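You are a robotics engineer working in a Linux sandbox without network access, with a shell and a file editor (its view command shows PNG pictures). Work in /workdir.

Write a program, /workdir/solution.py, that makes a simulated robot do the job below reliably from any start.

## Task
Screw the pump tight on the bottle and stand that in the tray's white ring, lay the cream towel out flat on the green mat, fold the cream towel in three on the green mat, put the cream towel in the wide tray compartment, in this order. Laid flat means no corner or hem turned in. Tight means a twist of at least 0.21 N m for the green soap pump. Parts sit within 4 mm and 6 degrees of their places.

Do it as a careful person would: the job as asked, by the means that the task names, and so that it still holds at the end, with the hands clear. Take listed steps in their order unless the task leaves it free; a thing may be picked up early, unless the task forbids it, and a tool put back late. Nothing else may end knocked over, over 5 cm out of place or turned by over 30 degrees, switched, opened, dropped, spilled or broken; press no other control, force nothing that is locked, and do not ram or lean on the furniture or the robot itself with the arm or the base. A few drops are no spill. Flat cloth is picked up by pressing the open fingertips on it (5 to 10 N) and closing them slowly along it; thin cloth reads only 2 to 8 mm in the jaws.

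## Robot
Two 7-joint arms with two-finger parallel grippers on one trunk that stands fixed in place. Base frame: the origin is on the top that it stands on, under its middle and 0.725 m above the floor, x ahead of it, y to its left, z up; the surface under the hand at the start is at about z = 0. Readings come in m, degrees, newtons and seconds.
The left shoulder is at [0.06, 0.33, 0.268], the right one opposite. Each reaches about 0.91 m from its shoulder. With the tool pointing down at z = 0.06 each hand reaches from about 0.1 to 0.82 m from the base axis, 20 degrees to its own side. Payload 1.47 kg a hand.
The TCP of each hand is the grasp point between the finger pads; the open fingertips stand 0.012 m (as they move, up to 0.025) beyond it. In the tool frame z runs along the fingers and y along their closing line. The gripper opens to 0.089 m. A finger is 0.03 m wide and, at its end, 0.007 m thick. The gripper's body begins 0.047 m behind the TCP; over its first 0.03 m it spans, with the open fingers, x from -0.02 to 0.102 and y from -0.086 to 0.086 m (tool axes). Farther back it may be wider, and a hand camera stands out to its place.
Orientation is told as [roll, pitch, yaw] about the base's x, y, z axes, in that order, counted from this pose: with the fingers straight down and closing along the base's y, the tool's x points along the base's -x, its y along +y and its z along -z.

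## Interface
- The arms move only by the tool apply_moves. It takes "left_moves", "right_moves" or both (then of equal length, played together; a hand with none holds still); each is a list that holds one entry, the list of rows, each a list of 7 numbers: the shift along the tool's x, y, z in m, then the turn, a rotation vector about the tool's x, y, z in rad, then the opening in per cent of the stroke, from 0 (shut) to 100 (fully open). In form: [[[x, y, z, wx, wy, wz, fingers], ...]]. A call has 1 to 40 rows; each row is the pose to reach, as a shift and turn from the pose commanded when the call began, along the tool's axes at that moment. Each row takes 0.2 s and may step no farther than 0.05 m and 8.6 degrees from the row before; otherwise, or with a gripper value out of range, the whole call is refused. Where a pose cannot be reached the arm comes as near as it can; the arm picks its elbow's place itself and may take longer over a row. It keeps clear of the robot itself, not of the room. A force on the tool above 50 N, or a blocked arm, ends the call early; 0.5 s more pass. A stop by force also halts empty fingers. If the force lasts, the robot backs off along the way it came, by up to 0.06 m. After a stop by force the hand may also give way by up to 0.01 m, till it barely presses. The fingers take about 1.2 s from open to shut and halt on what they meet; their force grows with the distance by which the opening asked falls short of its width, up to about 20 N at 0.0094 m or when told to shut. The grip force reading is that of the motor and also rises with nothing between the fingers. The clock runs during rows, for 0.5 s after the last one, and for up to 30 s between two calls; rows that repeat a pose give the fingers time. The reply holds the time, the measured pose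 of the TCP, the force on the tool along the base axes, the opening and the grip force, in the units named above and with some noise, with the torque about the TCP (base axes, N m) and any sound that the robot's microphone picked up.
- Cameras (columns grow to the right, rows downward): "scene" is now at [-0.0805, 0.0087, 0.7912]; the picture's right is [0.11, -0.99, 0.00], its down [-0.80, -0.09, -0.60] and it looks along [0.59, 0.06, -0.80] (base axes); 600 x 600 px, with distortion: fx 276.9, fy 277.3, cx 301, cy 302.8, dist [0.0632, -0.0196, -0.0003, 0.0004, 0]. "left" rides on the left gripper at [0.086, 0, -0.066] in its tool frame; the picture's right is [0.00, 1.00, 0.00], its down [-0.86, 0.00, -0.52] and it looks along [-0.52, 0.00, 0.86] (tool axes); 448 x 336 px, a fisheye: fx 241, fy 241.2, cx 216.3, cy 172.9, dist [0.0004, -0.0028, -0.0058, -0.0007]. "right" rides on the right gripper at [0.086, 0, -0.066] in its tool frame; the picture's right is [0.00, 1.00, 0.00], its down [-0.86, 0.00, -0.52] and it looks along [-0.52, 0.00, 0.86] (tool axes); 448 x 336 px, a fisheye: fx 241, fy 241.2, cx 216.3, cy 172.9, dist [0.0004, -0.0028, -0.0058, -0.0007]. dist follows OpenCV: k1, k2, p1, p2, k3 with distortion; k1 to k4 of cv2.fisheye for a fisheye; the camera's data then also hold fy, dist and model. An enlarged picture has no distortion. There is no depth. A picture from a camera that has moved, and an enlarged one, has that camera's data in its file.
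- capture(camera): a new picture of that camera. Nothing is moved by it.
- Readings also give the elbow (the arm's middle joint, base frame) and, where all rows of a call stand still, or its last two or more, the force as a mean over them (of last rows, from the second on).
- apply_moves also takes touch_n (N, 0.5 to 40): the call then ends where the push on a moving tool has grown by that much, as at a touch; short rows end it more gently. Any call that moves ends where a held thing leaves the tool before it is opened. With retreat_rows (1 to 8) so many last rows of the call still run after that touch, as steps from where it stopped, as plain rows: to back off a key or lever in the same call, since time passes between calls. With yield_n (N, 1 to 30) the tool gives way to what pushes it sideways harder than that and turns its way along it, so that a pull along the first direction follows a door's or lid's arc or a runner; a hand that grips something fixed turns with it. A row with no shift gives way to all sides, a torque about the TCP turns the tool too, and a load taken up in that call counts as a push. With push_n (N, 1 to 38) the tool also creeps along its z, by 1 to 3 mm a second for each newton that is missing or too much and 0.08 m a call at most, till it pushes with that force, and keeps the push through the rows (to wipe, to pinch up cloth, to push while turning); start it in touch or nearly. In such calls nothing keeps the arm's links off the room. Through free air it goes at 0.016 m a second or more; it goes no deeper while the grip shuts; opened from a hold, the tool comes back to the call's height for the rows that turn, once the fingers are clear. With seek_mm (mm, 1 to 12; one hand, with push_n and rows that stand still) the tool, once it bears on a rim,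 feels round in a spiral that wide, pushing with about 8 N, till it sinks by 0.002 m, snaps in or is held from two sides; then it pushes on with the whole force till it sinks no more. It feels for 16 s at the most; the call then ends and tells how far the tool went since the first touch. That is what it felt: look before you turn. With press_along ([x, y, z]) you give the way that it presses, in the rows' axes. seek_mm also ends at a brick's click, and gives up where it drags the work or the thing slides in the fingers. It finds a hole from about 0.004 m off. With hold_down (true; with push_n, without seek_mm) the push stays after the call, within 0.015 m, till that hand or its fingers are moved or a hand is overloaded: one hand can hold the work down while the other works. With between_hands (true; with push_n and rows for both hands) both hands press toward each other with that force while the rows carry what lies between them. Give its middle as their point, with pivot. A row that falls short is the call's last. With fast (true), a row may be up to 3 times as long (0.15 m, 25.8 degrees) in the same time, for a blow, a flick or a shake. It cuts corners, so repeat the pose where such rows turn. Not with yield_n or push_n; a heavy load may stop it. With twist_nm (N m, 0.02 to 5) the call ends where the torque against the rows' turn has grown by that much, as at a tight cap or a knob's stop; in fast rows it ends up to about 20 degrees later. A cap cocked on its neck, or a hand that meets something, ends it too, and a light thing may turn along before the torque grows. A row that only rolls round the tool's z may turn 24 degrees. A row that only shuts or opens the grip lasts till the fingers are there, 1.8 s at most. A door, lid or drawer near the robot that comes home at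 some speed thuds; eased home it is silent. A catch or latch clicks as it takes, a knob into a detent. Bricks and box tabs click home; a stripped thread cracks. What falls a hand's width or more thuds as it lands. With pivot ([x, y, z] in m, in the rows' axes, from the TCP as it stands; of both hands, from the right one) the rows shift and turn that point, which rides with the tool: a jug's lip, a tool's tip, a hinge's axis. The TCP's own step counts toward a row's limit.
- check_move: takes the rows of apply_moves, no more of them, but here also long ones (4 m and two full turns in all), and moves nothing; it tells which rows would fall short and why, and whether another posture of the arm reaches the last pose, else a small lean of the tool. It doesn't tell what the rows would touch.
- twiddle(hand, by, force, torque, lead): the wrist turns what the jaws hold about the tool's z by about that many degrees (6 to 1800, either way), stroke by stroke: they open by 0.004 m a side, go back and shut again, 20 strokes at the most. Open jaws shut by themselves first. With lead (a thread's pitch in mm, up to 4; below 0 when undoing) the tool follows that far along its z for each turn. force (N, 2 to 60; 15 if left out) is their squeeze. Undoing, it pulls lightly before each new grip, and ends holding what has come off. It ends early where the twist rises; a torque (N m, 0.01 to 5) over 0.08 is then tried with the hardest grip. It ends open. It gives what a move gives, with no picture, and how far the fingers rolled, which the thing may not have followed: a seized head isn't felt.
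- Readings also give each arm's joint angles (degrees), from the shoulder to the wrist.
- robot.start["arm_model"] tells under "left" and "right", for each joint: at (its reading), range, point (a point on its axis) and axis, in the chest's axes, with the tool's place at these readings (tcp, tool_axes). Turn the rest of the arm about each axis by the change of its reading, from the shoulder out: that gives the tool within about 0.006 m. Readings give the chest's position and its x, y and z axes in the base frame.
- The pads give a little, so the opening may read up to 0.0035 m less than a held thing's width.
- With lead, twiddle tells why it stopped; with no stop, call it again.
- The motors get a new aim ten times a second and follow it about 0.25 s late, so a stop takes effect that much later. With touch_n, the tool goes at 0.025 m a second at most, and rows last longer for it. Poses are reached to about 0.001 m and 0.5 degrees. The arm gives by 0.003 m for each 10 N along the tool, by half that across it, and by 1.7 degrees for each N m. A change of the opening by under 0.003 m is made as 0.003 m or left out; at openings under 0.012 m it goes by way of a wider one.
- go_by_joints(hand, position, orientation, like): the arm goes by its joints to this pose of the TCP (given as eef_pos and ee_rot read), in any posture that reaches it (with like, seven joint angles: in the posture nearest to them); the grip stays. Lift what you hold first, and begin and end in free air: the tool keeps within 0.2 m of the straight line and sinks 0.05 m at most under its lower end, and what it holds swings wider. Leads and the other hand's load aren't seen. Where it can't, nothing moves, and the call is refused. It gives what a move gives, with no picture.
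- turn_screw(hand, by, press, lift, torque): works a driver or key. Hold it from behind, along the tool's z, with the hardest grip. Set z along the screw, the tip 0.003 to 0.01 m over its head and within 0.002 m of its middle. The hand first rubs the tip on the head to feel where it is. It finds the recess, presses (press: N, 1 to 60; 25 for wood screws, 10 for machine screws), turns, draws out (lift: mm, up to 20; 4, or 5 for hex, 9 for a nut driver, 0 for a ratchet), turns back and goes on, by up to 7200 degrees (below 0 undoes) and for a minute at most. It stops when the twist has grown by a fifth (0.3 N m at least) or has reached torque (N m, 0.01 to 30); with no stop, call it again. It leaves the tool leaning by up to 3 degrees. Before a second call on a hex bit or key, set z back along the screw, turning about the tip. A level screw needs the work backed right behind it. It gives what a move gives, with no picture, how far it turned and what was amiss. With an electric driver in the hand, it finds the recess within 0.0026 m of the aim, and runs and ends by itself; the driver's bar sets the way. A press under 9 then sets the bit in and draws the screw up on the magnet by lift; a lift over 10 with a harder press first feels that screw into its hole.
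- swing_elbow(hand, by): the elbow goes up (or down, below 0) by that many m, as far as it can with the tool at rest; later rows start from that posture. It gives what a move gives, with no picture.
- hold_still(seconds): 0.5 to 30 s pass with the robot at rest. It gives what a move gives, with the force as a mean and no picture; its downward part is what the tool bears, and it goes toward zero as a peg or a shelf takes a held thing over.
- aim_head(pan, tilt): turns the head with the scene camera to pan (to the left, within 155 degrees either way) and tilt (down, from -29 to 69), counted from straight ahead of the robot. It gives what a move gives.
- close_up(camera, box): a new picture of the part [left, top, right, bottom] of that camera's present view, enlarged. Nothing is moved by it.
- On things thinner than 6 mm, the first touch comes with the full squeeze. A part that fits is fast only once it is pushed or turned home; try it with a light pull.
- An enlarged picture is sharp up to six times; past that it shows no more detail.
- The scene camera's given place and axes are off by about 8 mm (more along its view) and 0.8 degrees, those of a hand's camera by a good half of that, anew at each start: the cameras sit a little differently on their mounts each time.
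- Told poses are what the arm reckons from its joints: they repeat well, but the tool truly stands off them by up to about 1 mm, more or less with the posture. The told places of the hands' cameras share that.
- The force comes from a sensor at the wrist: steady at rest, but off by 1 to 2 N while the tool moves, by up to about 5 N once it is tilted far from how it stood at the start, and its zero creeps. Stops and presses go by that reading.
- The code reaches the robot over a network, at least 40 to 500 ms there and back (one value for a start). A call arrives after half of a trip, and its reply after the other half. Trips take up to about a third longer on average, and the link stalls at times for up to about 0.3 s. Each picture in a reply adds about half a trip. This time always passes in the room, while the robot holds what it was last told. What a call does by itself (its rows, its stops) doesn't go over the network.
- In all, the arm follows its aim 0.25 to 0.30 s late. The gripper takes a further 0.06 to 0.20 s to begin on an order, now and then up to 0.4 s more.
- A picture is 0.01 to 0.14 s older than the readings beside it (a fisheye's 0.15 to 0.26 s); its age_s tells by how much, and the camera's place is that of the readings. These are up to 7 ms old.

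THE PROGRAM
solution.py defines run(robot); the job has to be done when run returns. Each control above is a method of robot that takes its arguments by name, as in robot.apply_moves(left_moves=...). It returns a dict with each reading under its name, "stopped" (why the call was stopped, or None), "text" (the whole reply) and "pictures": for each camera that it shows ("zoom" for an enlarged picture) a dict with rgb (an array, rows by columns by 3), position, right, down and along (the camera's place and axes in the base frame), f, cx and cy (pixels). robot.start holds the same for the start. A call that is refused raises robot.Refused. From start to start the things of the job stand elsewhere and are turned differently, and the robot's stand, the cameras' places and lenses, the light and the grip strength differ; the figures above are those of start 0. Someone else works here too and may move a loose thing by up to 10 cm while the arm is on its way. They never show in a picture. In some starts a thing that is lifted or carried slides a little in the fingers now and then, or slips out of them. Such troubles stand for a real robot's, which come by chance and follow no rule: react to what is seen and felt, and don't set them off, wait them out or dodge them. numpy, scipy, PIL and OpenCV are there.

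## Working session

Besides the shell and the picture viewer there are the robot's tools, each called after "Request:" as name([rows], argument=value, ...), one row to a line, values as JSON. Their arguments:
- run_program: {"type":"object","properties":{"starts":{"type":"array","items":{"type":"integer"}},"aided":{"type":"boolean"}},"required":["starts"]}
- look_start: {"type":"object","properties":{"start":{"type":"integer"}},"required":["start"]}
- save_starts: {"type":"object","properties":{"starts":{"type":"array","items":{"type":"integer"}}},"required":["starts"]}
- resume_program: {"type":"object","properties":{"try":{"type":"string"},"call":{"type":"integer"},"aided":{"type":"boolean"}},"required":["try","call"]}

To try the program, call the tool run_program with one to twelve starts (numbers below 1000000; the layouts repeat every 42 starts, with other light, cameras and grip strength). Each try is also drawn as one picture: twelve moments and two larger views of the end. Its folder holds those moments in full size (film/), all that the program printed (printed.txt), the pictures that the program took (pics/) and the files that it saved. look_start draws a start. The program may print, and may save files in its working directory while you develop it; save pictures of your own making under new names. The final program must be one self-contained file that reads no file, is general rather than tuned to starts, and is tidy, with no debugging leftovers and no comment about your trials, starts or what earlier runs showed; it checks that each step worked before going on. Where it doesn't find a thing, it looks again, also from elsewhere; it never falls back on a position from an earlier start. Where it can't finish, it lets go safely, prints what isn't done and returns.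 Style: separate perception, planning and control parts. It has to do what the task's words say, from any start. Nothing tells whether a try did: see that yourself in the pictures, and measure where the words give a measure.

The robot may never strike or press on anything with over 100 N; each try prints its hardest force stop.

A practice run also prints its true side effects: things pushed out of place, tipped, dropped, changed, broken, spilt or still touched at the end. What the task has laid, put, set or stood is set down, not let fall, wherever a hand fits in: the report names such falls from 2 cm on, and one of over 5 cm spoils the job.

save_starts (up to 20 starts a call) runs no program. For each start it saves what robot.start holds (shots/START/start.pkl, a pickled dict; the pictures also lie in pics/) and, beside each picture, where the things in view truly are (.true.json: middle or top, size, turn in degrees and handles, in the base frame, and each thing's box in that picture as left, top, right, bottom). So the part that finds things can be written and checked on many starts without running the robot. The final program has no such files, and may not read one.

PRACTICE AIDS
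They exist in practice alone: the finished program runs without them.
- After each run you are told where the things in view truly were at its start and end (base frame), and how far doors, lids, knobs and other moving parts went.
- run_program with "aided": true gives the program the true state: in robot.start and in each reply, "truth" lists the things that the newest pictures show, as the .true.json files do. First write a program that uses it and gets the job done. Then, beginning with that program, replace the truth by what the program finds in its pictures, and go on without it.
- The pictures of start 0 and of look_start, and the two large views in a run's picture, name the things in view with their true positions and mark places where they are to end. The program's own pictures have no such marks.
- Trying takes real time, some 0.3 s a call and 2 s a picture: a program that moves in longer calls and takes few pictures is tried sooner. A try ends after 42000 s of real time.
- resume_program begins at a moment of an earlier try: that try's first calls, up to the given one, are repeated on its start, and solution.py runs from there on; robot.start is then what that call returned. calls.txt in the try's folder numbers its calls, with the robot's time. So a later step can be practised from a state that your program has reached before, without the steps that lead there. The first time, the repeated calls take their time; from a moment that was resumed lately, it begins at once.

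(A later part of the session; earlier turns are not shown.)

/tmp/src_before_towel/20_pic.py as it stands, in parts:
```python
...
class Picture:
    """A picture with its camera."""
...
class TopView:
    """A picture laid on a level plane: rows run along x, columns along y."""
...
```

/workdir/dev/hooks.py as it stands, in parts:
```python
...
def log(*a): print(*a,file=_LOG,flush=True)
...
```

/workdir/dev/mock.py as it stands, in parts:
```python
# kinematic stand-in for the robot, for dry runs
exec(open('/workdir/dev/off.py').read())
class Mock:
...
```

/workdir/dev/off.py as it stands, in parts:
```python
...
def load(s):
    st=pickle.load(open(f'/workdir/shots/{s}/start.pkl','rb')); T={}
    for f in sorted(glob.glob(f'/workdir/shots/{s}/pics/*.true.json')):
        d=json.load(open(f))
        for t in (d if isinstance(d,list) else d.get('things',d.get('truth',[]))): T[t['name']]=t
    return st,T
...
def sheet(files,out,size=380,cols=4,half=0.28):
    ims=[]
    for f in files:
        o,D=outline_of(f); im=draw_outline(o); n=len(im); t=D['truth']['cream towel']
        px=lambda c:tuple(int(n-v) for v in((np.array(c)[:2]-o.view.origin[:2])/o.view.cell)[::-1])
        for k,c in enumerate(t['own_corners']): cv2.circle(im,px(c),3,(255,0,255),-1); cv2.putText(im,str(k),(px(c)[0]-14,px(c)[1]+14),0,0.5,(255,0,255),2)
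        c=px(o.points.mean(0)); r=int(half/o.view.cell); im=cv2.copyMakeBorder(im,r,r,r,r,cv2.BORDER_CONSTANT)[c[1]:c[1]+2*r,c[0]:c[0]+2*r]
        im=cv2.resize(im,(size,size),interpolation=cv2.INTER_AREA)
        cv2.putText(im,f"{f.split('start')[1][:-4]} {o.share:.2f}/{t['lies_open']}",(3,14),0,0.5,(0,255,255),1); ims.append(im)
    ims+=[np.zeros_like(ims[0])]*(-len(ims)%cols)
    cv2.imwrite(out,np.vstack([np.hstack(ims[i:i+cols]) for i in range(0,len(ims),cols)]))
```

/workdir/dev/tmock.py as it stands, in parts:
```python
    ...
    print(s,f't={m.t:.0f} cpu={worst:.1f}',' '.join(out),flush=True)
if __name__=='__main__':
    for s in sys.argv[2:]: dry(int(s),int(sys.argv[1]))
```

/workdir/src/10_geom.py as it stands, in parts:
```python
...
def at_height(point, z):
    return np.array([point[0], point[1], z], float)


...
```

Request:
run_program(starts=[42,44,46,54,64,71,43,47,59,78,53,55], aided=true)

```text
start 42: the program ran to its end; ended at 572 s after 270 calls; force stops 0; side effects: none; picture: runs/022_start42/film.png
truly, at the start (base frame, m): washstand tray middle [0.563, -0.204, 0.01], turned 77.0 degrees; ribbed bottle middle [0.5, -0.164, 0.051], turned 77.0 degrees; green soap pump middle [0.625, -0.195, 0.02], turned -6.0 degrees; cream towel middle [0.355, 0.223, 0.018], its own corners [[0.265, 0.15, 0.007], [0.408, 0.131, 0.003], [0.484, 0.124, 0.003], [0.272, 0.19, 0.058]], 32% lying open; green mat top [0.385, 0.12, 0.0], turned -90.0 degrees; wide tray compartment top [0.571, -0.17, 0.005], turned 77.0 degrees; blank module middle [0.285, 0.392, 0.016], turned -87.0 degrees; blue barred rocker middle [0.375, 0.433, 0.021], turned -90.0 degrees; red switch module middle [0.285, 0.448, 0.018], turned -92.0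 degrees; green soap pump head middle [0.638, -0.132, 0.018], slid to -0.0 (shut 0.0, open 0.009); red barred rocker middle [0.375, 0.485, 0.021], turned -90.0 degrees
truly, at the end (base frame, m): washstand tray middle [0.562, -0.205, 0.01], turned 77.0 degrees; ribbed bottle middle [0.609, -0.312, 0.051], turned 45.0 degrees; green soap pump middle [0.609, -0.312, 0.059], turned -179.0 degrees; cream towel middle [0.341, 0.113, 0.009], its own corners [[0.25, 0.241, 0.003], [0.439, 0.319, 0.005], [0.208, 0.017, 0.003], [0.405, -0.115, 0.023]], 54% lying open; green mat top [0.385, 0.12, 0.0], turned -90.0 degrees; wide tray compartment top [0.57, -0.171, 0.005], turned 77.0 degrees; blue barred rocker middle [0.375, 0.433, 0.021], turned -90.0 degrees; blank module middle [0.285, 0.392, 0.016], turned -87.0 degrees; red barred rocker middle [0.375, 0.485, 0.021], turned -90.0 degrees; rocker board middle [0.375, 0.485, 0.011], turned -90.0 degrees; red switch module middle [0.285, 0.448, 0.018], turned -92.0 degrees; yellow barred rocker middle [0.375, 0.537, 0.021], turned -90.0 degrees; yellow switch module middle [0.287, 0.504, 0.018], turned -86.0 degrees; socket guard middle [0.21, 0.47, 0.011], turned -105.0 degrees; blue switch module middle [0.286, 0.56, 0.018], turned -93.0 degrees; green soap pump head middle [0.602, -0.312, 0.123], slid to -0.0 (shut 0.0, open 0.009)
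truly, parts that move: green soap pump head slides from 0 (shut) to 9 (open) mm: -0 at the start, -0 to -0 on the way, -0 at the end
pump done 210.6 131
EXC RuntimeError('limit')

start 44: the program ran to its end; ended at 541 s after 251 calls; force stops 0; side effects: none; picture: runs/022_start44/film.png
truly, at the start (base frame, m): washstand tray middle [0.341, -0.32, 0.01], turned -10.0 degrees; ribbed bottle middle [0.378, -0.256, 0.051], turned -10.0 degrees; green soap pump middle [0.352, -0.382, 0.02], turned -94.0 degrees; cream towel middle [0.335, 0.081, 0.019], its own corners [[0.229, 0.029, 0.005], [0.329, -0.005, 0.005], [0.463, -0.025, 0.004], [0.25, 0.072, 0.056]], 32% lying open; green mat top [0.385, 0.02, 0.0], turned -90.0 degrees; wide tray compartment top [0.375, -0.327, 0.005], turned -10.0 degrees; green soap pump head middle [0.416, -0.392, 0.018], slid to -0.0 (shut 0.0, open 0.009); blue barred rocker middle [0.375, 0.333, 0.021], turned -90.0 degrees; blank module middle [0.285, 0.292, 0.016], turned -87.0 degrees
truly, at the end (base frame, m): washstand tray middle [0.341, -0.32, 0.01], turned -10.0 degrees; ribbed bottle middle [0.237, -0.373, 0.051], turned -54.0 degrees; green soap pump middle [0.237, -0.373, 0.059], turned 179.0 degrees; cream towel middle [0.407, 0.014, 0.005], its own corners [[0.211, -0.123, 0.003], [0.204, 0.135, 0.004], [0.554, 0.139, 0.016], [0.543, -0.099, 0.003]], 88% lying open; green mat top [0.385, 0.02, 0.0], turned -90.0 degrees; wide tray compartment top [0.375, -0.327, 0.005], turned -10.0 degrees; blue barred rocker middle [0.375, 0.333, 0.021], turned -90.0 degrees; red barred rocker middle [0.375, 0.385, 0.021], turned -90.0 degrees; blank module middle [0.285, 0.292, 0.016], turned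 -87.0 degrees; rocker board middle [0.375, 0.385, 0.011], turned -90.0 degrees; red switch module middle [0.285, 0.348, 0.018], turned -92.0 degrees; yellow barred rocker middle [0.375, 0.437, 0.021], turned -90.0 degrees; yellow switch module middle [0.287, 0.404, 0.018], turned -86.0 degrees; green soap pump head middle [0.231, -0.373, 0.123], slid to -0.0 (shut 0.0, open 0.009); socket guard middle [0.21, 0.37, 0.011], turned -105.0 degrees; blue switch module middle [0.286, 0.46, 0.018], turned -93.0 degrees
truly, parts that move: green soap pump head slides from 0 (shut) to 9 (open) mm: -0 at the start, -0 to -0 on the way, -0 at the end
pump done 219.0 132
EXC RuntimeError('limit')

start 46: the program ran to its end; ended at 544 s after 253 calls; force stops 0; side effects: none; picture: runs/022_start46/film.png
truly, at the start (base frame, m): washstand tray middle [0.458, -0.25, 0.01], turned -72.0 degrees; ribbed bottle middle [0.532, -0.252, 0.051], turned -72.0 degrees; green soap pump middle [0.41, -0.29, 0.02], turned -155.0 degrees; cream towel middle [0.303, 0.183, 0.018], its own corners [[0.221, 0.103, 0.005], [0.326, 0.105, 0.006], [0.456, 0.119, 0.003], [0.226, 0.152, 0.056]], 31% lying open; green mat top [0.385, 0.12, 0.0], turned -90.0 degrees; wide tray compartment top [0.469, -0.284, 0.005], turned -72.0 degrees; green soap pump head middle [0.431, -0.351, 0.018], slid to -0.0 (shut 0.0, open 0.009)
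truly, at the end (base frame, m): washstand tray middle [0.457, -0.25, 0.01], turned -72.0 degrees; ribbed bottle middle [0.361, -0.184, 0.051], turned -63.0 degrees; green soap pump middle [0.361, -0.184, 0.059], turned 81.0 degrees; cream towel middle [0.457, -0.276, 0.016], its own corners [[0.603, -0.295, 0.029], [0.366, -0.372, 0.032], [0.31, -0.26, 0.016], [0.559, -0.202, 0.03]], 34% lying open; green mat top [0.385, 0.12, 0.0], turned -90.0 degrees; wide tray compartment top [0.468, -0.284, 0.005], turned -72.0 degrees
truly, parts that move: green soap pump head slides from 0 (shut) to 9 (open) mm: -0 at the start, -0 to -0 on the way, -0 at the end
pump done 202.0 115
towel done 543.1 253

start 54: the program ran to its end; ended at 584 s after 293 calls; force stops 0; side effects: none; picture: runs/022_start54/film.png
truly, at the start (base frame, m): washstand tray middle [0.294, -0.342, 0.01], turned -169.0 degrees; ribbed bottle middle [0.283, -0.415, 0.051], turned -169.0 degrees; green soap pump middle [0.261, -0.289, 0.02], turned 107.0 degrees; cream towel middle [0.369, 0.046, 0.019], its own corners [[0.257, 0.046, 0.005], [0.332, -0.028, 0.005], [0.445, -0.096, 0.006], [0.288, 0.073, 0.059]], 30% lying open; green mat top [0.335, -0.03, 0.0], turned -90.0 degrees; wide tray compartment top [0.26, -0.348, 0.005], turned -169.0 degrees; green soap pump head middle [0.198, -0.302, 0.018], slid to -0.0 (shut 0.0, open 0.009); blue barred rocker middle [0.325, 0.283, 0.021], turned -90.0 degrees
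truly, at the end (base frame, m): washstand tray middle [0.294, -0.342, 0.01], turned -169.0 degrees; ribbed bottle middle [0.372, -0.257, 0.051], turned -155.0 degrees; green soap pump middle [0.372, -0.257, 0.059], turned -121.0 degrees; cream towel middle [0.354, 0.012, 0.005], its own corners [[0.153, 0.141, 0.005], [0.179, -0.111, 0.003], [0.495, -0.118, 0.003], [0.501, 0.13, 0.017]], 87% lying open; green mat top [0.335, -0.03, 0.0], turned -90.0 degrees; wide tray compartment top [0.26, -0.348, 0.005], turned -169.0 degrees; green soap pump head middle [0.369, -0.262, 0.123], slid to -0.0 (shut 0.0, open 0.009); blue barred rocker middle [0.325, 0.283, 0.021], turned -90.0 degrees; red barred rocker middle [0.325, 0.335, 0.021], turned -90.0 degrees; rocker board middle [0.325, 0.335, 0.011], turned -90.0 degrees; blank module middle [0.235, 0.242, 0.016], turned -87.0 degrees; red switch module middle [0.235, 0.298, 0.018], turned -92.0 degrees; yellow barred rocker middle [0.325, 0.387, 0.021], turned -90.0 degrees; yellow switch module middle [0.237, 0.354, 0.018], turned -86.0 degrees; blue switch module middle [0.236, 0.41, 0.018], turned -93.0 degrees; socket guard middle [0.16, 0.32, 0.011], turned -105.0 degrees
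truly, parts that move: green soap pump head slides from 0 (shut) to 9 (open) mm: -0 at the start, -0 to -0 on the way, -0 at the end
trying the pump again: the right arm finds no way
pump done 273.5 170
EXC RuntimeError('limit')

start 64: the program ran to its end; ended at 533 s after 240 calls; force stops 0; side effects: none; picture: runs/022_start64/film.png
truly, at the start (base frame, m): washstand tray middle [0.489, -0.283, 0.01], turned 157.0 degrees; ribbed bottle middle [0.439, -0.338, 0.051], turned 157.0 degrees; green soap pump middle [0.49, -0.22, 0.02], turned 74.0 degrees; cream towel middle [0.427, 0.144, 0.019], its own corners [[0.322, 0.087, 0.007], [0.422, 0.057, 0.006], [0.553, 0.034, 0.004], [0.343, 0.132, 0.052]], 32% lying open; green mat top [0.385, 0.07, 0.0], turned -90.0 degrees; wide tray compartment top [0.457, -0.269, 0.005], turned 157.0 degrees; green soap pump head middle [0.43, -0.197, 0.018], slid to -0.0 (shut 0.0, open 0.009); blue barred rocker middle [0.375, 0.383, 0.021], turned -90.0 degrees; blank module middle [0.285, 0.342, 0.016], turned -87.0 degrees; red barred rocker middle [0.375, 0.435, 0.021], turned -90.0 degrees; red switch module middle [0.285, 0.398, 0.018], turned -92.0 degrees; rocker board middle [0.375, 0.435, 0.011], turned -90.0 degrees
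truly, at the end (base frame, m): washstand tray middle [0.489, -0.283, 0.01], turned 157.0 degrees; ribbed bottle middle [0.601, -0.253, 0.051], turned -156.0 degrees; green soap pump middle [0.601, -0.253, 0.059], turned -101.0 degrees; cream towel middle [0.418, 0.059, 0.005], its own corners [[0.551, 0.189, 0.003], [0.562, -0.06, 0.022], [0.22, -0.072, 0.004], [0.218, 0.184, 0.011]], 87% lying open; green mat top [0.385, 0.07, 0.0], turned -90.0 degrees; wide tray compartment top [0.457, -0.269, 0.005], turned 157.0 degrees; green soap pump head middle [0.6, -0.259, 0.123], slid to -0.0 (shut 0.0, open 0.009); blue barred rocker middle [0.375, 0.383, 0.021], turned -90.0 degrees; blank module middle [0.285, 0.342, 0.016], turned -87.0 degrees; red barred rocker middle [0.375, 0.435, 0.021], turned -90.0 degrees; rocker board middle [0.375, 0.435, 0.011], turned -90.0 degrees; red switch module middle [0.285, 0.398, 0.018], turned -92.0 degrees; yellow barred rocker middle [0.375, 0.487, 0.021], turned -90.0 degrees; yellow switch module middle [0.287, 0.454, 0.018], turned -86.0 degrees; socket guard middle [0.21, 0.42, 0.011], turned -105.0 degrees; blue switch module middle [0.286, 0.51, 0.018], turned -93.0 degrees
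truly, parts that move: green soap pump head slides from 0 (shut) to 9 (open) mm: -0 at the start, -0 to -0 on the way, -0 at the end
pump done 212.1 122
EXC RuntimeError('limit')

start 71: the program ran to its end; ended at 553 s after 221 calls; force stops 0; side effects: none; picture: runs/022_start71/film.png
truly, at the start (base frame, m): washstand tray middle [0.382, -0.501, 0.01], turned 178.0 degrees; ribbed bottle middle [0.354, -0.57, 0.051], turned 178.0 degrees; green soap pump middle [0.361, -0.442, 0.02], turned 94.0 degrees; cream towel middle [0.431, -0.162, 0.019], its own corners [[0.325, -0.198, 0.007], [0.415, -0.258, 0.023], [0.544, -0.283, 0.005], [0.348, -0.164, 0.059]], 32% lying open; green mat top [0.385, -0.18, 0.0], turned -90.0 degrees; wide tray compartment top [0.347, -0.499, 0.005], turned 178.0 degrees; blue barred rocker middle [0.375, 0.133, 0.021], turned -90.0 degrees; blank module middle [0.285, 0.092, 0.016], turned -87.0 degrees; red barred rocker middle [0.375, 0.185, 0.021], turned -90.0 degrees; rocker board middle [0.375, 0.185, 0.011], turned -90.0 degrees; red switch module middle [0.285, 0.148, 0.018], turned -92.0 degrees; green soap pump head middle [0.297, -0.44, 0.018], slid to -0.0 (shut 0.0, open 0.009); yellow barred rocker middle [0.375, 0.237, 0.021], turned -90.0 degrees; yellow switch module middle [0.287, 0.204, 0.018], turned -86.0 degrees; socket guard middle [0.21, 0.17, 0.011], turned -105.0 degrees; blue switch module middle [0.286, 0.26, 0.018], turned -93.0 degrees
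truly, at the end (base frame, m): washstand tray middle [0.382, -0.501, 0.01], turned 178.0 degrees; ribbed bottle middle [0.478, -0.434, 0.051], turned 162.0 degrees; green soap pump middle [0.478, -0.434, 0.059], turned -22.0 degrees; cream towel middle [0.39, -0.074, 0.004], its own corners [[0.597, 0.043, 0.003], [0.548, -0.189, 0.003], [0.184, -0.184, 0.024], [0.184, 0.055, 0.005]], 95% lying open; green mat top [0.385, -0.18, 0.0], turned -90.0 degrees; wide tray compartment top [0.347, -0.499, 0.005], turned 178.0 degrees; blank module middle [0.285, 0.092, 0.016], turned -87.0 degrees; red switch module middle [0.285, 0.148, 0.018], turned -92.0 degrees; socket guard middle [0.21, 0.17, 0.011], turned -105.0 degrees; blue barred rocker middle [0.375, 0.133, 0.021], turned -90.0 degrees; yellow switch module middle [0.287, 0.204, 0.018], turned -86.0 degrees; red barred rocker middle [0.375, 0.185, 0.021], turned -90.0 degrees; socket module middle [0.207, 0.248, 0.016], turned -86.0 degrees; rocker board middle [0.375, 0.185, 0.011], turned -90.0 degrees; blue switch module middle [0.286, 0.26, 0.018], turned -93.0 degrees; yellow barred rocker middle [0.375, 0.237, 0.021], turned -90.0 degrees
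truly, parts that move: green soap pump head slides from 0 (shut) to 9 (open) mm: -0 at the start, -0 to -0 on the way, -0 at the end
pump done 227.6 115
trying the towel again: the fingers closed on nothing
EXC RuntimeError('limit')

start 43: the program ran to its end; ended at 557 s after 260 calls; force stops 0; side effects: none; picture: runs/022_start43/film.png
truly, at the start (base frame, m): washstand tray middle [0.544, -0.109, 0.01], turned -104.0 degrees; ribbed bottle middle [0.606, -0.15, 0.051], turned -104.0 degrees; green soap pump middle [0.482, -0.118, 0.02], turned 173.0 degrees; cream towel middle [0.158, -0.064, 0.019], its own corners [[0.213, -0.169, 0.007], [0.239, -0.072, 0.007], [0.27, 0.057, 0.006], [0.172, -0.147, 0.052]], 31% lying open; green mat top [0.18, -0.015, 0.0], turned 0.0 degrees; wide tray compartment top [0.536, -0.143, 0.005], turned -104.0 degrees; green soap pump head middle [0.468, -0.18, 0.018], slid to -0.0 (shut 0.0, open 0.009)
truly, at the end (base frame, m): washstand tray middle [0.544, -0.109, 0.01], turned -104.0 degrees; ribbed bottle middle [0.497, -0.003, 0.051], turned -100.0 degrees; green soap pump middle [0.497, -0.003, 0.059], turned 100.0 degrees; cream towel middle [0.27, -0.02, 0.008], its own corners [[0.343, 0.22, 0.011], [0.187, 0.075, 0.003], [0.322, -0.249, 0.008], [0.14, -0.129, 0.007]], 54% lying open; green mat top [0.18, -0.015, 0.0], turned 0.0 degrees; wide tray compartment top [0.535, -0.143, 0.005], turned -104.0 degrees; green soap pump head middle [0.496, 0.003, 0.123], slid to -0.0 (shut 0.0, open 0.009); blank module middle [-0.092, -0.115, 0.016], turned 3.0 degrees
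truly, parts that move: green soap pump head slides from 0 (shut) to 9 (open) mm: -0 at the start, -0 to -0 on the way, -0 at the end
pump done 206.6 118
EXC RuntimeError('limit')

start 47: the program ran to its end; ended at 562 s after 254 calls; force stops 0; side effects: none; picture: runs/022_start47/film.png
truly, at the start (base frame, m): washstand tray middle [0.499, -0.154, 0.01], turned -122.0 degrees; ribbed bottle middle [0.545, -0.212, 0.051], turned -122.0 degrees; green soap pump middle [0.438, -0.142, 0.02], turned 155.0 degrees; cream towel middle [0.117, -0.089, 0.018], its own corners [[0.158, -0.198, 0.006], [0.208, -0.107, 0.027], [0.245, 0.015, 0.005], [0.11, -0.172, 0.063]], 33% lying open; green mat top [0.18, -0.015, 0.0], turned 0.0 degrees; wide tray compartment top [0.481, -0.183, 0.005], turned -122.0 degrees; green soap pump head middle [0.405, -0.198, 0.018], slid to -0.0 (shut 0.0, open 0.009)
truly, at the end (base frame, m): washstand tray middle [0.499, -0.154, 0.01], turned -122.0 degrees; ribbed bottle middle [0.488, -0.038, 0.051], turned -115.0 degrees; green soap pump middle [0.488, -0.038, 0.059], turned 80.0 degrees; cream towel middle [0.171, -0.003, 0.006], its own corners [[0.287, -0.209, 0.009], [0.049, -0.159, 0.003], [0.096, 0.22, 0.003], [0.144, 0.168, 0.008]], 71% lying open; green mat top [0.18, -0.015, 0.0], turned 0.0 degrees; wide tray compartment top [0.481, -0.183, 0.005], turned -122.0 degrees; blank module middle [-0.092, -0.115, 0.016], turned 3.0 degrees; red switch module middle [-0.148, -0.115, 0.018], turned -2.0 degrees; blue barred rocker middle [-0.133, -0.025, 0.021], turned 0.0 degrees; socket guard middle [-0.17, -0.19, 0.011], turned -15.0 degrees; yellow switch module middle [-0.204, -0.113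, 0.018], turned 4.0 degrees; green soap pump head middle [0.489, -0.032, 0.123], slid to -0.0 (shut 0.0, open 0.009); red barred rocker middle [-0.185, -0.025, 0.021], turned 0.0 degrees; rocker board middle [-0.185, -0.025, 0.011], turned 0.0 degrees; socket module middle [-0.248, -0.193, 0.016], turned 4.0 degrees; blue switch module middle [-0.26, -0.114, 0.018], turned -3.0 degrees
truly, parts that move: green soap pump head slides from 0 (shut) to 9 (open) mm: -0 at the start, -0 to -0 on the way, -0 at the end
pump done 201.5 120
trying the towel again: the towel was lost or a pose was out of reach
EXC RuntimeError('limit')

start 59: the program ran to its end; ended at 586 s after 289 calls; force stops 0; side effects: guest towel is still touched; picture: runs/022_start59/film.png
truly, at the start (base frame, m): washstand tray middle [0.451, -0.164, 0.01], turned -116.0 degrees; ribbed bottle middle [0.502, -0.217, 0.051], turned -116.0 degrees; green soap pump middle [0.388, -0.158, 0.02], turned 160.0 degrees; cream towel middle [0.16, -0.026, 0.017], its own corners [[0.199, -0.133, 0.005], [0.265, -0.007, 0.003], [0.288, 0.082, 0.004], [0.163, -0.113, 0.055]], 33% lying open; green mat top [0.18, -0.015, 0.0], turned 0.0 degrees; wide tray compartment top [0.435, -0.195, 0.005], turned -116.0 degrees; green soap pump head middle [0.361, -0.217, 0.018], slid to -0.0 (shut 0.0, open 0.009)
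truly, at the end (base frame, m): washstand tray middle [0.451, -0.164, 0.01], turned -116.0 degrees; ribbed bottle middle [0.431, -0.05, 0.051], turned -122.0 degrees; green soap pump middle [0.431, -0.05, 0.059], turned 62.0 degrees; cream towel middle [0.179, -0.002, 0.005], its own corners [[0.006, -0.168, 0.005], [0.252, -0.227, 0.018], [0.346, 0.161, 0.003], [0.119, 0.222, 0.003]], 94% lying open; green mat top [0.18, -0.015, 0.0], turned 0.0 degrees; wide tray compartment top [0.435, -0.195, 0.005], turned -116.0 degrees; green soap pump head middle [0.434, -0.045, 0.123], slid to -0.0 (shut 0.0, open 0.009); blue barred rocker middle [-0.133, -0.025, 0.021], turned 0.0 degrees; blank module middle [-0.092, -0.115, 0.016], turned 3.0 degrees; red barred rocker middle [-0.185, -0.025, 0.021], turned 0.0 degrees; rocker board middle [-0.185, -0.025, 0.011], turned 0.0 degrees; red switch module middle [-0.148, -0.115, 0.018], turned -2.0 degrees; yellow barred rocker middle [-0.237, -0.025, 0.021], turned 0.0 degrees; yellow switch module middle [-0.204, -0.113, 0.018], turned 4.0 degrees
truly, parts that move: green soap pump head slides from 0 (shut) to 9 (open) mm: -0 at the start, -0 to -0 on the way, -0 at the end
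pump done 224.6 134
trying the towel again: the right arm finds no way
trying the towel again: the right arm finds no way
trying the towel again: the right arm finds no way
trying the towel again: the right arm finds no way
trying the towel again: the right arm finds no way
EXC RuntimeError('limit')

start 78: the program ran to its end; ended at 596 s after 235 calls; force stops 0; side effects: none; picture: runs/022_start78/film.png
truly, at the start (base frame, m): washstand tray middle [0.476, -0.102, 0.01], turned 32.0 degrees; ribbed bottle middle [0.461, -0.029, 0.051], turned 32.0 degrees; green soap pump middle [0.526, -0.139, 0.02], turned -52.0 degrees; cream towel middle [0.159, 0.005, 0.018], its own corners [[0.242, -0.078, 0.008], [0.238, 0.023, 0.006], [0.228, 0.155, 0.003], [0.197, -0.071, 0.054]], 32% lying open; green mat top [0.18, -0.015, 0.0], turned 0.0 degrees; wide tray compartment top [0.506, -0.084, 0.005], turned 32.0 degrees; green soap pump head middle [0.58, -0.104, 0.018], slid to -0.0 (shut 0.0, open 0.009)
truly, at the end (base frame, m): washstand tray middle [0.476, -0.102, 0.01], turned 32.0 degrees; ribbed bottle middle [0.435, -0.211, 0.051], turned 14.0 degrees; green soap pump middle [0.435, -0.211, 0.059], turned -161.0 degrees; cream towel middle [0.197, 0.003, 0.01], its own corners [[0.246, 0.219, 0.003], [0.082, 0.118, 0.003], [0.287, -0.225, 0.018], [0.087, -0.094, 0.011]], 48% lying open; green mat top [0.18, -0.015, 0.0], turned 0.0 degrees; wide tray compartment top [0.506, -0.084, 0.005], turned 32.0 degrees; green soap pump head middle [0.429, -0.213, 0.123], slid to -0.0 (shut 0.0, open 0.009); blank module middle [-0.092, -0.115, 0.016], turned 3.0 degrees; red switch module middle [-0.148, -0.115, 0.018], turned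 -2.0 degrees; socket guard middle [-0.17, -0.19, 0.011], turned -15.0 degrees; blue barred rocker middle [-0.133, -0.025, 0.021], turned 0.0 degrees
truly, parts that move: green soap pump head slides from 0 (shut) to 9 (open) mm: -0 at the start, -0 to -0 on the way, -0 at the end
pump done 259.1 121
trying the towel again: the towel was lost or a pose was out of reach
EXC RuntimeError('limit')

start 53: the program ran to its end; ended at 548 s after 240 calls; force stops 0; side effects: none; picture: runs/022_start53/film.png
truly, at the start (base frame, m): washstand tray middle [0.227, 0.002, 0.01], turned 171.0 degrees; ribbed bottle middle [0.191, -0.063, 0.051], turned 171.0 degrees; green soap pump middle [0.214, 0.063, 0.02], turned 88.0 degrees; cream towel middle [0.595, 0.026, 0.019], its own corners [[0.595, 0.136, 0.006], [0.522, 0.061, 0.005], [0.444, -0.04, 0.005], [0.62, 0.104, 0.055]], 31% lying open; green mat top [0.52, 0.015, 0.0], turned -180.0 degrees; wide tray compartment top [0.193, 0.008, 0.005], turned 171.0 degrees; green soap pump head middle [0.15, 0.072, 0.018], slid to -0.0 (shut 0.0, open 0.009)
truly, at the end (base frame, m): washstand tray middle [0.227, 0.002, 0.01], turned 171.0 degrees; ribbed bottle middle [0.33, 0.055, 0.051], turned -167.0 degrees; green soap pump middle [0.33, 0.055, 0.059], turned -61.0 degrees; cream towel middle [0.534, 0.019, 0.005], its own corners [[0.423, 0.213, 0.003], [0.657, 0.226, 0.003], [0.655, -0.189, 0.003], [0.415, -0.175, 0.003]], 90% lying open; green mat top [0.52, 0.015, 0.0], turned -180.0 degrees; wide tray compartment top [0.193, 0.008, 0.005], turned 171.0 degrees; green soap pump head middle [0.333, 0.05, 0.123], slid to -0.0 (shut 0.0, open 0.009); blank module middle [0.792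, 0.115, 0.016], turned -177.0 degrees; red switch module middle [0.848, 0.115, 0.018], turned 178.0 degrees; socket guard middle [0.87, 0.19, 0.011], turned 165.0 degrees; blue barred rocker middle [0.833, 0.025, 0.021], turned -180.0 degrees
truly, parts that move: green soap pump head slides from 0 (shut) to 9 (open) mm: -0 at the start, -0 to -0 on the way, -0 at the end
pump done 239.1 127
trying the towel again: the fingers closed on nothing
EXC RuntimeError('limit')

start 55: the program ran to its end; ended at 557 s after 256 calls; force stops 0; side effects: none; picture: runs/022_start55/film.png
truly, at the start (base frame, m): washstand tray middle [0.201, 0.057, 0.01], turned -1.0 degrees; ribbed bottle middle [0.228, 0.126, 0.051], turned -1.0 degrees; green soap pump middle [0.222, -0.002, 0.02], turned -85.0 degrees; cream towel middle [0.585, 0.069, 0.018], its own corners [[0.568, 0.183, 0.005], [0.508, 0.098, 0.008], [0.444, -0.016, 0.006], [0.603, 0.15, 0.056]], 32% lying open; green mat top [0.52, 0.015, 0.0], turned 180.0 degrees; wide tray compartment top [0.236, 0.056, 0.005], turned -1.0 degrees; green soap pump head middle [0.286, -0.002, 0.018], slid to -0.0 (shut 0.0, open 0.009)
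truly, at the end (base frame, m): washstand tray middle [0.201, 0.057, 0.01], turned -1.0 degrees; ribbed bottle middle [0.107, -0.01, 0.051], turned -71.0 degrees; green soap pump middle [0.107, -0.01, 0.059], turned -176.0 degrees; cream towel middle [0.478, 0.015, 0.005], its own corners [[0.555, -0.192, 0.003], [0.357, -0.192, 0.003], [0.359, 0.224, 0.003], [0.559, 0.214, 0.003]], 87% lying open; green mat top [0.52, 0.015, 0.0], turned 180.0 degrees; wide tray compartment top [0.236, 0.056, 0.005], turned -1.0 degrees; blank module middle [0.792, 0.115, 0.016], turned -177.0 degrees; red switch module middle [0.848, 0.115, 0.018], turned 178.0 degrees; socket guard middle [0.87, 0.19, 0.011], turned 165.0 degrees; blue barred rocker middle [0.833, 0.025, 0.021], turned -180.0 degrees; yellow switch module middle [0.904, 0.113, 0.018], turned -176.0 degrees; red barred rocker middle [0.885, 0.025, 0.021], turned -180.0 degrees; rocker board middle [0.885, 0.025, 0.011], turned -180.0 degrees; socket module middle [0.948, 0.193, 0.016], turned -176.0 degrees; blue switch module middle [0.96, 0.114, 0.018], turned 177.0 degrees; yellow barred rocker middle [0.937, 0.025, 0.021], turned -180.0 degrees
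truly, parts that move: green soap pump head slides from 0 (shut) to 9 (open) mm: -0 at the start, -0 to -0 on the way, -0 at the end
pump done 263.0 153
EXC RuntimeError('limit')
```

```bash
cd /workdir; for s in 42 44 46 54 64 71; do echo "=== $s"; sed -n '/^TOWEL/,$p' runs/022_start$s/log.txt | grep -E "^(LOOK|LAY|RAISE|HOMES|LEAVE (stretch|lies|fold|stow)|CHECK False)" | sed -E 's/,\[.Corner.*\]\) Box/ Box/' | cut -c1-190; done
```

```text
=== 42
HOMES [(0.0, 'Box([0.3839 0.1009],179.8,[0.418 0.257])'), (0.8, 'Box([0.3904 0.1728],89.8,[0.418 0.257])'), (0.7, 'Box([0.3434 0.1385],74.8,[0.418 0.257])')]
LOOK 133 Outline(area=0.32 Box([0.3773 0.2213],172.8,[0.2125 0.1677]) short=0.1550 folds=0 hems []
LEAVE lies_flat .
LOOK 149 Outline(area=0.22 Box([0.4808 0.2808],23.2,[0.1873 0.1296]) short=0.1571 folds=0 hems []
LEAVE lies_flat .
LAY Box([0.309  0.1199],83.8,[0.48 0.22]) 82>84 span 0.410 onward -6
LEAVE stretch 0.4093
LOOK 173 Outline(area=0.58 Box([0.3406 0.116 ],86.4,[0.3942 0.1641]) short=0.0798 folds=0 hems [(np.False_, 3.3)]
LEAVE lies_flat .
LAY Box([0.3434 0.1385],344.8,[0.257 0.418]) 22>-15 span 0.229 onward 75
LEAVE stretch 0.2123
LOOK 193 Outline(area=0.96 Box([0.3422 0.1376],74.3,[0.3986 0.259 ]) short=0.0280 folds=0 hems [(np.False_, 1.4), (np.False_, 1.6), (np.True_, 2.4), (np.True_, 3.6)]
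LEAVE lies_flat .
LAY Box([0.3839 0.1009],449.8,[0.257 0.418]) -16>90 span 0.229 onward -0
LEAVE stretch 0.2134
LOOK 212 Outline(area=0.95 Box([0.3744 0.0993],0.8,[0.3936 0.2583]) short=0.0187 folds=0 hems [(np.False_, 1.7), (np.False_, 1.8), (np.True_, 2.7), (np.True_, 3.3)]
LEAVE lies_flat .
LAY Box([0.3839 0.1009],449.8,[0.257 0.418]) 90>90 span 0.229 onward -0
LEAVE stretch 0.2192
LOOK 230 Outline(area=0.91 Box([0.3862 0.0991],179.5,[0.3753 0.2592]) short=0.0258 folds=0 hems [(np.False_, 1.4), (np.False_, 1.7), (np.True_, 3.4), (np.True_, 3.7)]
LEAVE lies_flat .
LAY Box([0.3839 0.1009],449.8,[0.257 0.418]) 89>90 span 0.229 onward -0
LEAVE stretch 0.2236
LOOK 248 Outline(area=0.89 Box([0.3971 0.0955],0.2,[0.3666 0.2591]) short=0.0298 folds=0 hems [(np.False_, 1.4), (np.False_, 1.8), (np.True_, 4.0), (np.True_, 4.4)]
LEAVE lies_flat .
LAY Box([0.309  0.1199],83.8,[0.48 0.22]) 92>84 span 0.410 onward -6
LEAVE stretch 0.4099
=== 44
HOMES [(0.0, 'Box([0.4543 0.0671],90.2,[0.418 0.257])'), (0.0, 'Box([0.3857 0.0138],0.2,[0.418 0.257])')]
LOOK 134 Outline(area=0.33 Box([0.3553 0.0741],165.8,[0.2377 0.1494]) short=0.1431 folds=0 hems []
LEAVE lies_flat .
LAY Box([0.3857 0.0013],0.2,[0.48 0.22]) -2>0 span 0.410 onward 90
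LEAVE stretch 0.4101
LOOK 162 Outline(area=0.50 Box([0.388  0.0255],178.8,[0.3855 0.1487]) short=0.1149 folds=0 hems [(np.False_, 4.5)]
LEAVE lies_flat .
LAY Box([0.3857 0.0138],90.2,[0.257 0.418]) 50>90 span 0.229 onward 0
LEAVE stretch 0.2083
LOOK 181 Outline(area=0.93 Box([ 0.3829 -0.0035],2.9,[0.3875 0.2558]) short=0.0209 folds=0 hems [(np.False_, 2.3), (np.True_, 3.1), (np.False_, 4.3), (np.True_, 4.8)]
LEAVE lies_flat .
LAY Box([0.3857 0.0138],0.2,[0.418 0.257]) 5>0 span 0.390 onward -90
LEAVE stretch 0.3581
LOOK 200 Outline(area=0.98 Box([0.3844 0.0168],177.6,[0.4129 0.2528]) short=0.0115 folds=0 hems [(np.False_, 1.6), (np.True_, 1.7), (np.False_, 1.9), (np.True_, 2.1)]
LEAVE lies_flat .
LAY Box([0.3857 0.0138],90.2,[0.257 0.418]) 85>90 span 0.229 onward 0
LEAVE stretch 0.2211
LOOK 218 Outline(area=0.96 Box([0.373  0.0127],0.9,[0.3957 0.2588]) short=0.0155 folds=0 hems [(np.False_, 1.1), (np.False_, 1.5), (np.True_, 2.4), (np.True_, 2.5)]
LEAVE lies_flat .
LAY Box([0.3857 0.0138],90.2,[0.257 0.418]) 90>90 span 0.229 onward 0
LEAVE stretch 0.2263
LOOK 236 Outline(area=0.93 Box([0.3844 0.0048],2.6,[0.3809 0.2588]) short=0.0205 folds=0 hems [(np.False_, 1.3), (np.False_, 1.9), (np.True_, 2.6), (np.True_, 3.0)]
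LEAVE lies_flat .
LAY Box([0.3857 0.0138],90.2,[0.257 0.418]) 90>90 span 0.229 onward 0
LEAVE stretch 0.2222
=== 46
HOMES [(0.0, 'Box([0.3688 0.136 ],90.0,[0.418 0.257])'), (2.7, 'Box([0.3845 0.0673],0.0,[0.418 0.257])'), (2.1, 'Box([0.3844 0.1267],120.0,[0.418 0.257])')]
LOOK 117 Outline(area=0.33 Box([0.3289 0.1872],0.5,[0.2283 0.1537]) short=0.1508 folds=0 hems []
LEAVE lies_flat .
LAY Box([0.3094 0.136 ],90.0,[0.48 0.22]) 68>90 span 0.410 onward 0
LEAVE stretch 0.4103
LOOK 142 Outline(area=0.58 Box([0.3536 0.1302],92.0,[0.3709 0.1818]) short=0.1267 folds=0 hems [(np.False_, 1.7), (np.False_, 6.3)]
LEAVE lies_flat .
LAY Box([0.3688 0.136 ],360.0,[0.257 0.418]) 41>0 span 0.229 onward 90
LEAVE stretch 0.2199
LOOK 162 Outline(area=0.97 Box([0.3626 0.1356],89.4,[0.4047 0.257 ]) short=0.0233 folds=0 hems [(np.False_, 1.4), (np.False_, 1.5), (np.True_, 1.7), (np.True_, 4.5)]
LEAVE lies_flat .
LAY Box([0.3688 0.136 ],90.0,[0.418 0.257]) 88>90 span 0.390 onward -180
LEAVE stretch 0.3835
LOOK 180 Outline(area=0.91 Box([0.3809 0.1367],92.6,[0.419  0.2278]) short=0.0192 folds=0 hems [(np.True_, 1.3), (np.False_, 1.4), (np.True_, 2.7), (np.False_, 2.9)]
LEAVE lies_flat .
LAY Box([0.3688 0.136 ],90.0,[0.418 0.257]) 92>90 span 0.390 onward 0
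LEAVE stretch 0.3811
LOOK 198 Outline(area=1.01 Box([0.3638 0.1338],90.5,[0.419  0.2567]) short=0.0063 folds=0 hems [(np.False_, 1.4), (np.True_, 1.5), (np.False_, 1.9), (np.True_, 2.0)]
LEAVE lies_flat .
LEAVE fold Box([0.3638 0.1338],90.5,[0.419  0.2567])
LOOK 216 Outline(area=0.68 Box([0.3621 0.0754],88.7,[0.2733 0.2627]) short=0.0754 folds=1 hems []
LEAVE fold Box([0.3621 0.0754],268.7,[0.2733 0.2627])
LOOK 235 Outline(area=0.34 Box([0.3672 0.1324],179.2,[0.27   0.1341]) short=0.1014 folds=2 hems []
LEAVE stow True
LOOK 252 Outline(area=0.36 Box([ 0.4602 -0.2791],15.5,[0.279  0.1368]) short=0.1029 folds=2 hems []
=== 54
HOMES [(0.0, 'Box([0.3342 0.0015],179.9,[0.418 0.257])')]
LOOK 172 Outline(area=0.31 Box([0.3889 0.0284],133.3,[0.2225 0.153 ]) short=0.1449 folds=0 hems []
LEAVE lies_flat .
LAY Box([0.3342 0.0015],179.9,[0.48 0.22]) 168>180 span 0.410 onward -90
LEAVE stretch 0.4096
LOOK 198 Outline(area=0.53 Box([ 0.3379 -0.0267],179.3,[0.3762 0.167 ]) short=0.1183 folds=0 hems [(np.False_, 4.6)]
LEAVE lies_flat .
LAY Box([0.3342 0.0015],449.9,[0.257 0.418]) 127>90 span 0.229 onward -0
LEAVE stretch 0.2111
LOOK 217 Outline(area=0.65 Box([0.3295 0.0374],172.8,[0.3945 0.1769]) short=0.0875 folds=0 hems [(np.False_, 3.8)]
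LEAVE lies_flat .
LAY Box([0.3342 0.0015],449.9,[0.257 0.418]) 84>90 span 0.229 onward -0
LEAVE stretch 0.2069
LOOK 236 Outline(area=0.90 Box([ 0.3207 -0.0104],6.3,[0.3788 0.2556]) short=0.0264 folds=0 hems [(np.False_, 1.8), (np.True_, 3.6), (np.False_, 3.9), (np.True_, 7.4)]
LEAVE lies_flat .
LAY Box([0.3342 0.0015],449.9,[0.257 0.418]) 95>90 span 0.229 onward 180
LEAVE stretch 0.207
LOOK 258 Outline(area=0.98 Box([ 0.3396 -0.0036],1.3,[0.406  0.2587]) short=0.0260 folds=0 hems [(np.False_, 1.4), (np.False_, 1.9), (np.True_, 1.9), (np.True_, 3.1)]
LEAVE lies_flat .
LAY Box([0.3342 0.0015],449.9,[0.257 0.418]) 91>90 span 0.229 onward -0
LEAVE stretch 0.2207
LOOK 278 Outline(area=0.93 Box([0.321  0.0023],0.5,[0.3889 0.259 ]) short=0.0372 folds=0 hems [(np.False_, 1.4), (np.False_, 1.8), (np.True_, 3.1), (np.True_, 3.5)]
LEAVE lies_flat .
LAY Box([0.3342 0.0015],449.9,[0.257 0.418]) 94>90 span 0.229 onward -0
LEAVE stretch 0.2224
=== 64
HOMES [(0.0, 'Box([0.3847 0.0607],0.0,[0.418 0.257])'), (1.7, 'Box([0.4065 0.1295],90.0,[0.418 0.257])')]
LOOK 124 Outline(area=0.34 Box([0.4488 0.1386],164.8,[0.2367 0.1578]) short=0.1486 folds=0 hems []
LEAVE lies_flat .
LAY Box([0.2972 0.0826],84.0,[0.48 0.22]) 70>84 span 0.410 onward -6
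LEAVE stretch 0.4094
LOOK 149 Outline(area=0.54 Box([0.3293 0.0673],79.8,[0.3723 0.1736]) short=0.1412 folds=0 hems [(np.False_, 4.9), (np.False_, 6.9), (np.False_, 9.6)]
LEAVE lies_flat .
LAY Box([0.3847 0.0607],90.0,[0.257 0.418]) 35>90 span 0.229 onward -180
LEAVE stretch 0.2234
LOOK 169 Outline(area=0.78 Box([0.333 0.022],92.3,[0.3248 0.2557]) short=0.0759 folds=0 hems [(np.False_, 1.1), (np.False_, 4.3)]
LEAVE lies_flat .
LAY Box([0.3847 0.0607],90.0,[0.257 0.418]) -1>90 span 0.229 onward -180
LEAVE stretch 0.2272
LOOK 189 Outline(area=1.00 Box([0.3808 0.0625],1.3,[0.4092 0.2598]) short=0.0110 folds=0 hems [(np.False_, 1.8), (np.False_, 1.9), (np.True_, 2.0), (np.True_, 2.2)]
LEAVE lies_flat .
LAY Box([0.3847 0.0607],90.0,[0.257 0.418]) 91>90 span 0.229 onward 0
LEAVE stretch 0.2248
LOOK 207 Outline(area=0.96 Box([0.37   0.0603],0.5,[0.3918 0.2604]) short=0.0201 folds=0 hems [(np.False_, 1.3), (np.False_, 1.8), (np.True_, 2.8), (np.True_, 3.1)]
LEAVE lies_flat .
LAY Box([0.3847 0.0607],90.0,[0.257 0.418]) 89>90 span 0.229 onward 0
LEAVE stretch 0.2222
LOOK 225 Outline(area=0.92 Box([0.3889 0.0583],0.5,[0.3758 0.2603]) short=0.0250 folds=0 hems [(np.False_, 1.3), (np.False_, 1.4), (np.True_, 2.9), (np.True_, 3.3)]
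LEAVE lies_flat .
LAY Box([0.3847 0.0607],90.0,[0.257 0.418]) 90>90 span 0.229 onward 0
LEAVE stretch 0.2239
=== 71
HOMES [(0.0, 'Box([ 0.4414 -0.1197],90.1,[0.418 0.257])')]
LOOK 117 Outline(area=0.33 Box([ 0.4562 -0.1726],150.4,[0.2301 0.1599]) short=0.1449 folds=0 hems []
LEAVE lies_flat .
LAY Box([ 0.385  -0.0479],180.1,[0.48 0.22]) 176>180 span 0.410 onward -90
LEAVE stretch 0.4097
LOOK 142 Outline(area=0.57 Box([ 0.3899 -0.0776],0.4,[0.3785 0.1712]) short=0.1116 folds=0 hems [(np.False_, 2.6), (np.False_, 4.8)]
LEAVE lies_flat .
LAY Box([ 0.385  -0.0636],90.1,[0.257 0.418]) 125>90 span 0.229 onward 0
LEAVE stretch 0.2159
LOOK 160 Outline(area=0.67 Box([ 0.3814 -0.0227],172.7,[0.4019 0.1733]) short=0.0664 folds=0 hems []
LEAVE lies_flat .
LAY Box([ 0.3852 -0.1104],150.1,[0.48 0.22]) 141>150 span 0.410 onward -120
LEAVE stretch 0.3882
LOOK 187 Outline(area=0.66 Box([ 0.3909 -0.1541],136.3,[0.3894 0.1921]) short=0.0927 folds=0 hems [(np.False_, 4.6)]
LEAVE lies_flat .
LAY Box([ 0.385  -0.0636],90.1,[0.257 0.418]) 45>90 span 0.229 onward -180
LEAVE stretch 0.2032
LOOK 207 Outline(area=0.93 Box([ 0.3926 -0.0774],176.8,[0.3945 0.2534]) short=0.0308 folds=0 hems [(np.False_, 2.3), (np.True_, 3.0), (np.False_, 3.5), (np.True_, 5.7)]
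LEAVE lies_flat .
RAISE lay_by_hem Mishap('the fingers closed on nothing')
```

```bash
cd /workdir; cat > dev/looks.py <<'EOF'
# looks.py run out start... : one row of top views per start
import sys,re
exec(open('/workdir/dev/off.py').read())
def tiles(d,size=250,allpics=True):
    txt=open(d+'/log.txt').read(); txt=txt[txt.index('TOWEL'):] if 'TOWEL' in txt else txt
    ns=[int(n) for n in re.findall(r'^LOOK (\d+)',txt,re.M)]; out=[]
    for n in ns:
        D=pickle.load(open(f'{d}/c{n:03d}.pkl','rb')); p=Picture(D['pic'],D['cast']); t=D['truth'].get('cream towel')
        c=at_height(t['centre'],0); v=TopView(p,c,0.28,0.56/size,0.004); im=np.clip(v.colours*170/np.percentile(v.colours,93),0,255).astype(np.uint8)[::-1,::-1,::-1].copy()[:size,:size]
        im=np.ascontiguousarray(im)
        for k,q in enumerate(t['own_corners']):
            u=(np.array(q[:2])-c[:2])/0.56*size; cv2.circle(im,(int(size/2-u[1]),int(size/2-u[0])),3,[(0,0,255),(0,255,0),(255,0,0),(0,255,255)][k],-1)
        cv2.putText(im,f"{d.split('start')[1]}#{n} {t['lies_open']} t{D['truth'].get('t','')}",(2,12),0,0.42,(255,255,255),1); out.append(im)
    return out
if __name__=='__main__':
    rows=[tiles(f'/workdir/runs/{sys.argv[1]}_start{s}') for s in sys.argv[3:]]; w=min(max(map(len,rows)),8); R=[]
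    for r in rows:
        for i in range(0,len(r),w): R.append(np.hstack(r[i:i+w]+[np.zeros_like(r[0])]*(w-len(r[i:i+w]))))
    cv2.imwrite(sys.argv[2],np.vstack(R))
EOF
python3 dev/looks.py 022 /tmp/s1.png 42 44 46 54 64 71; python3 dev/looks.py 022 /tmp/s2.png 43 47 59 78 53 55
```

```text
(no output)
```

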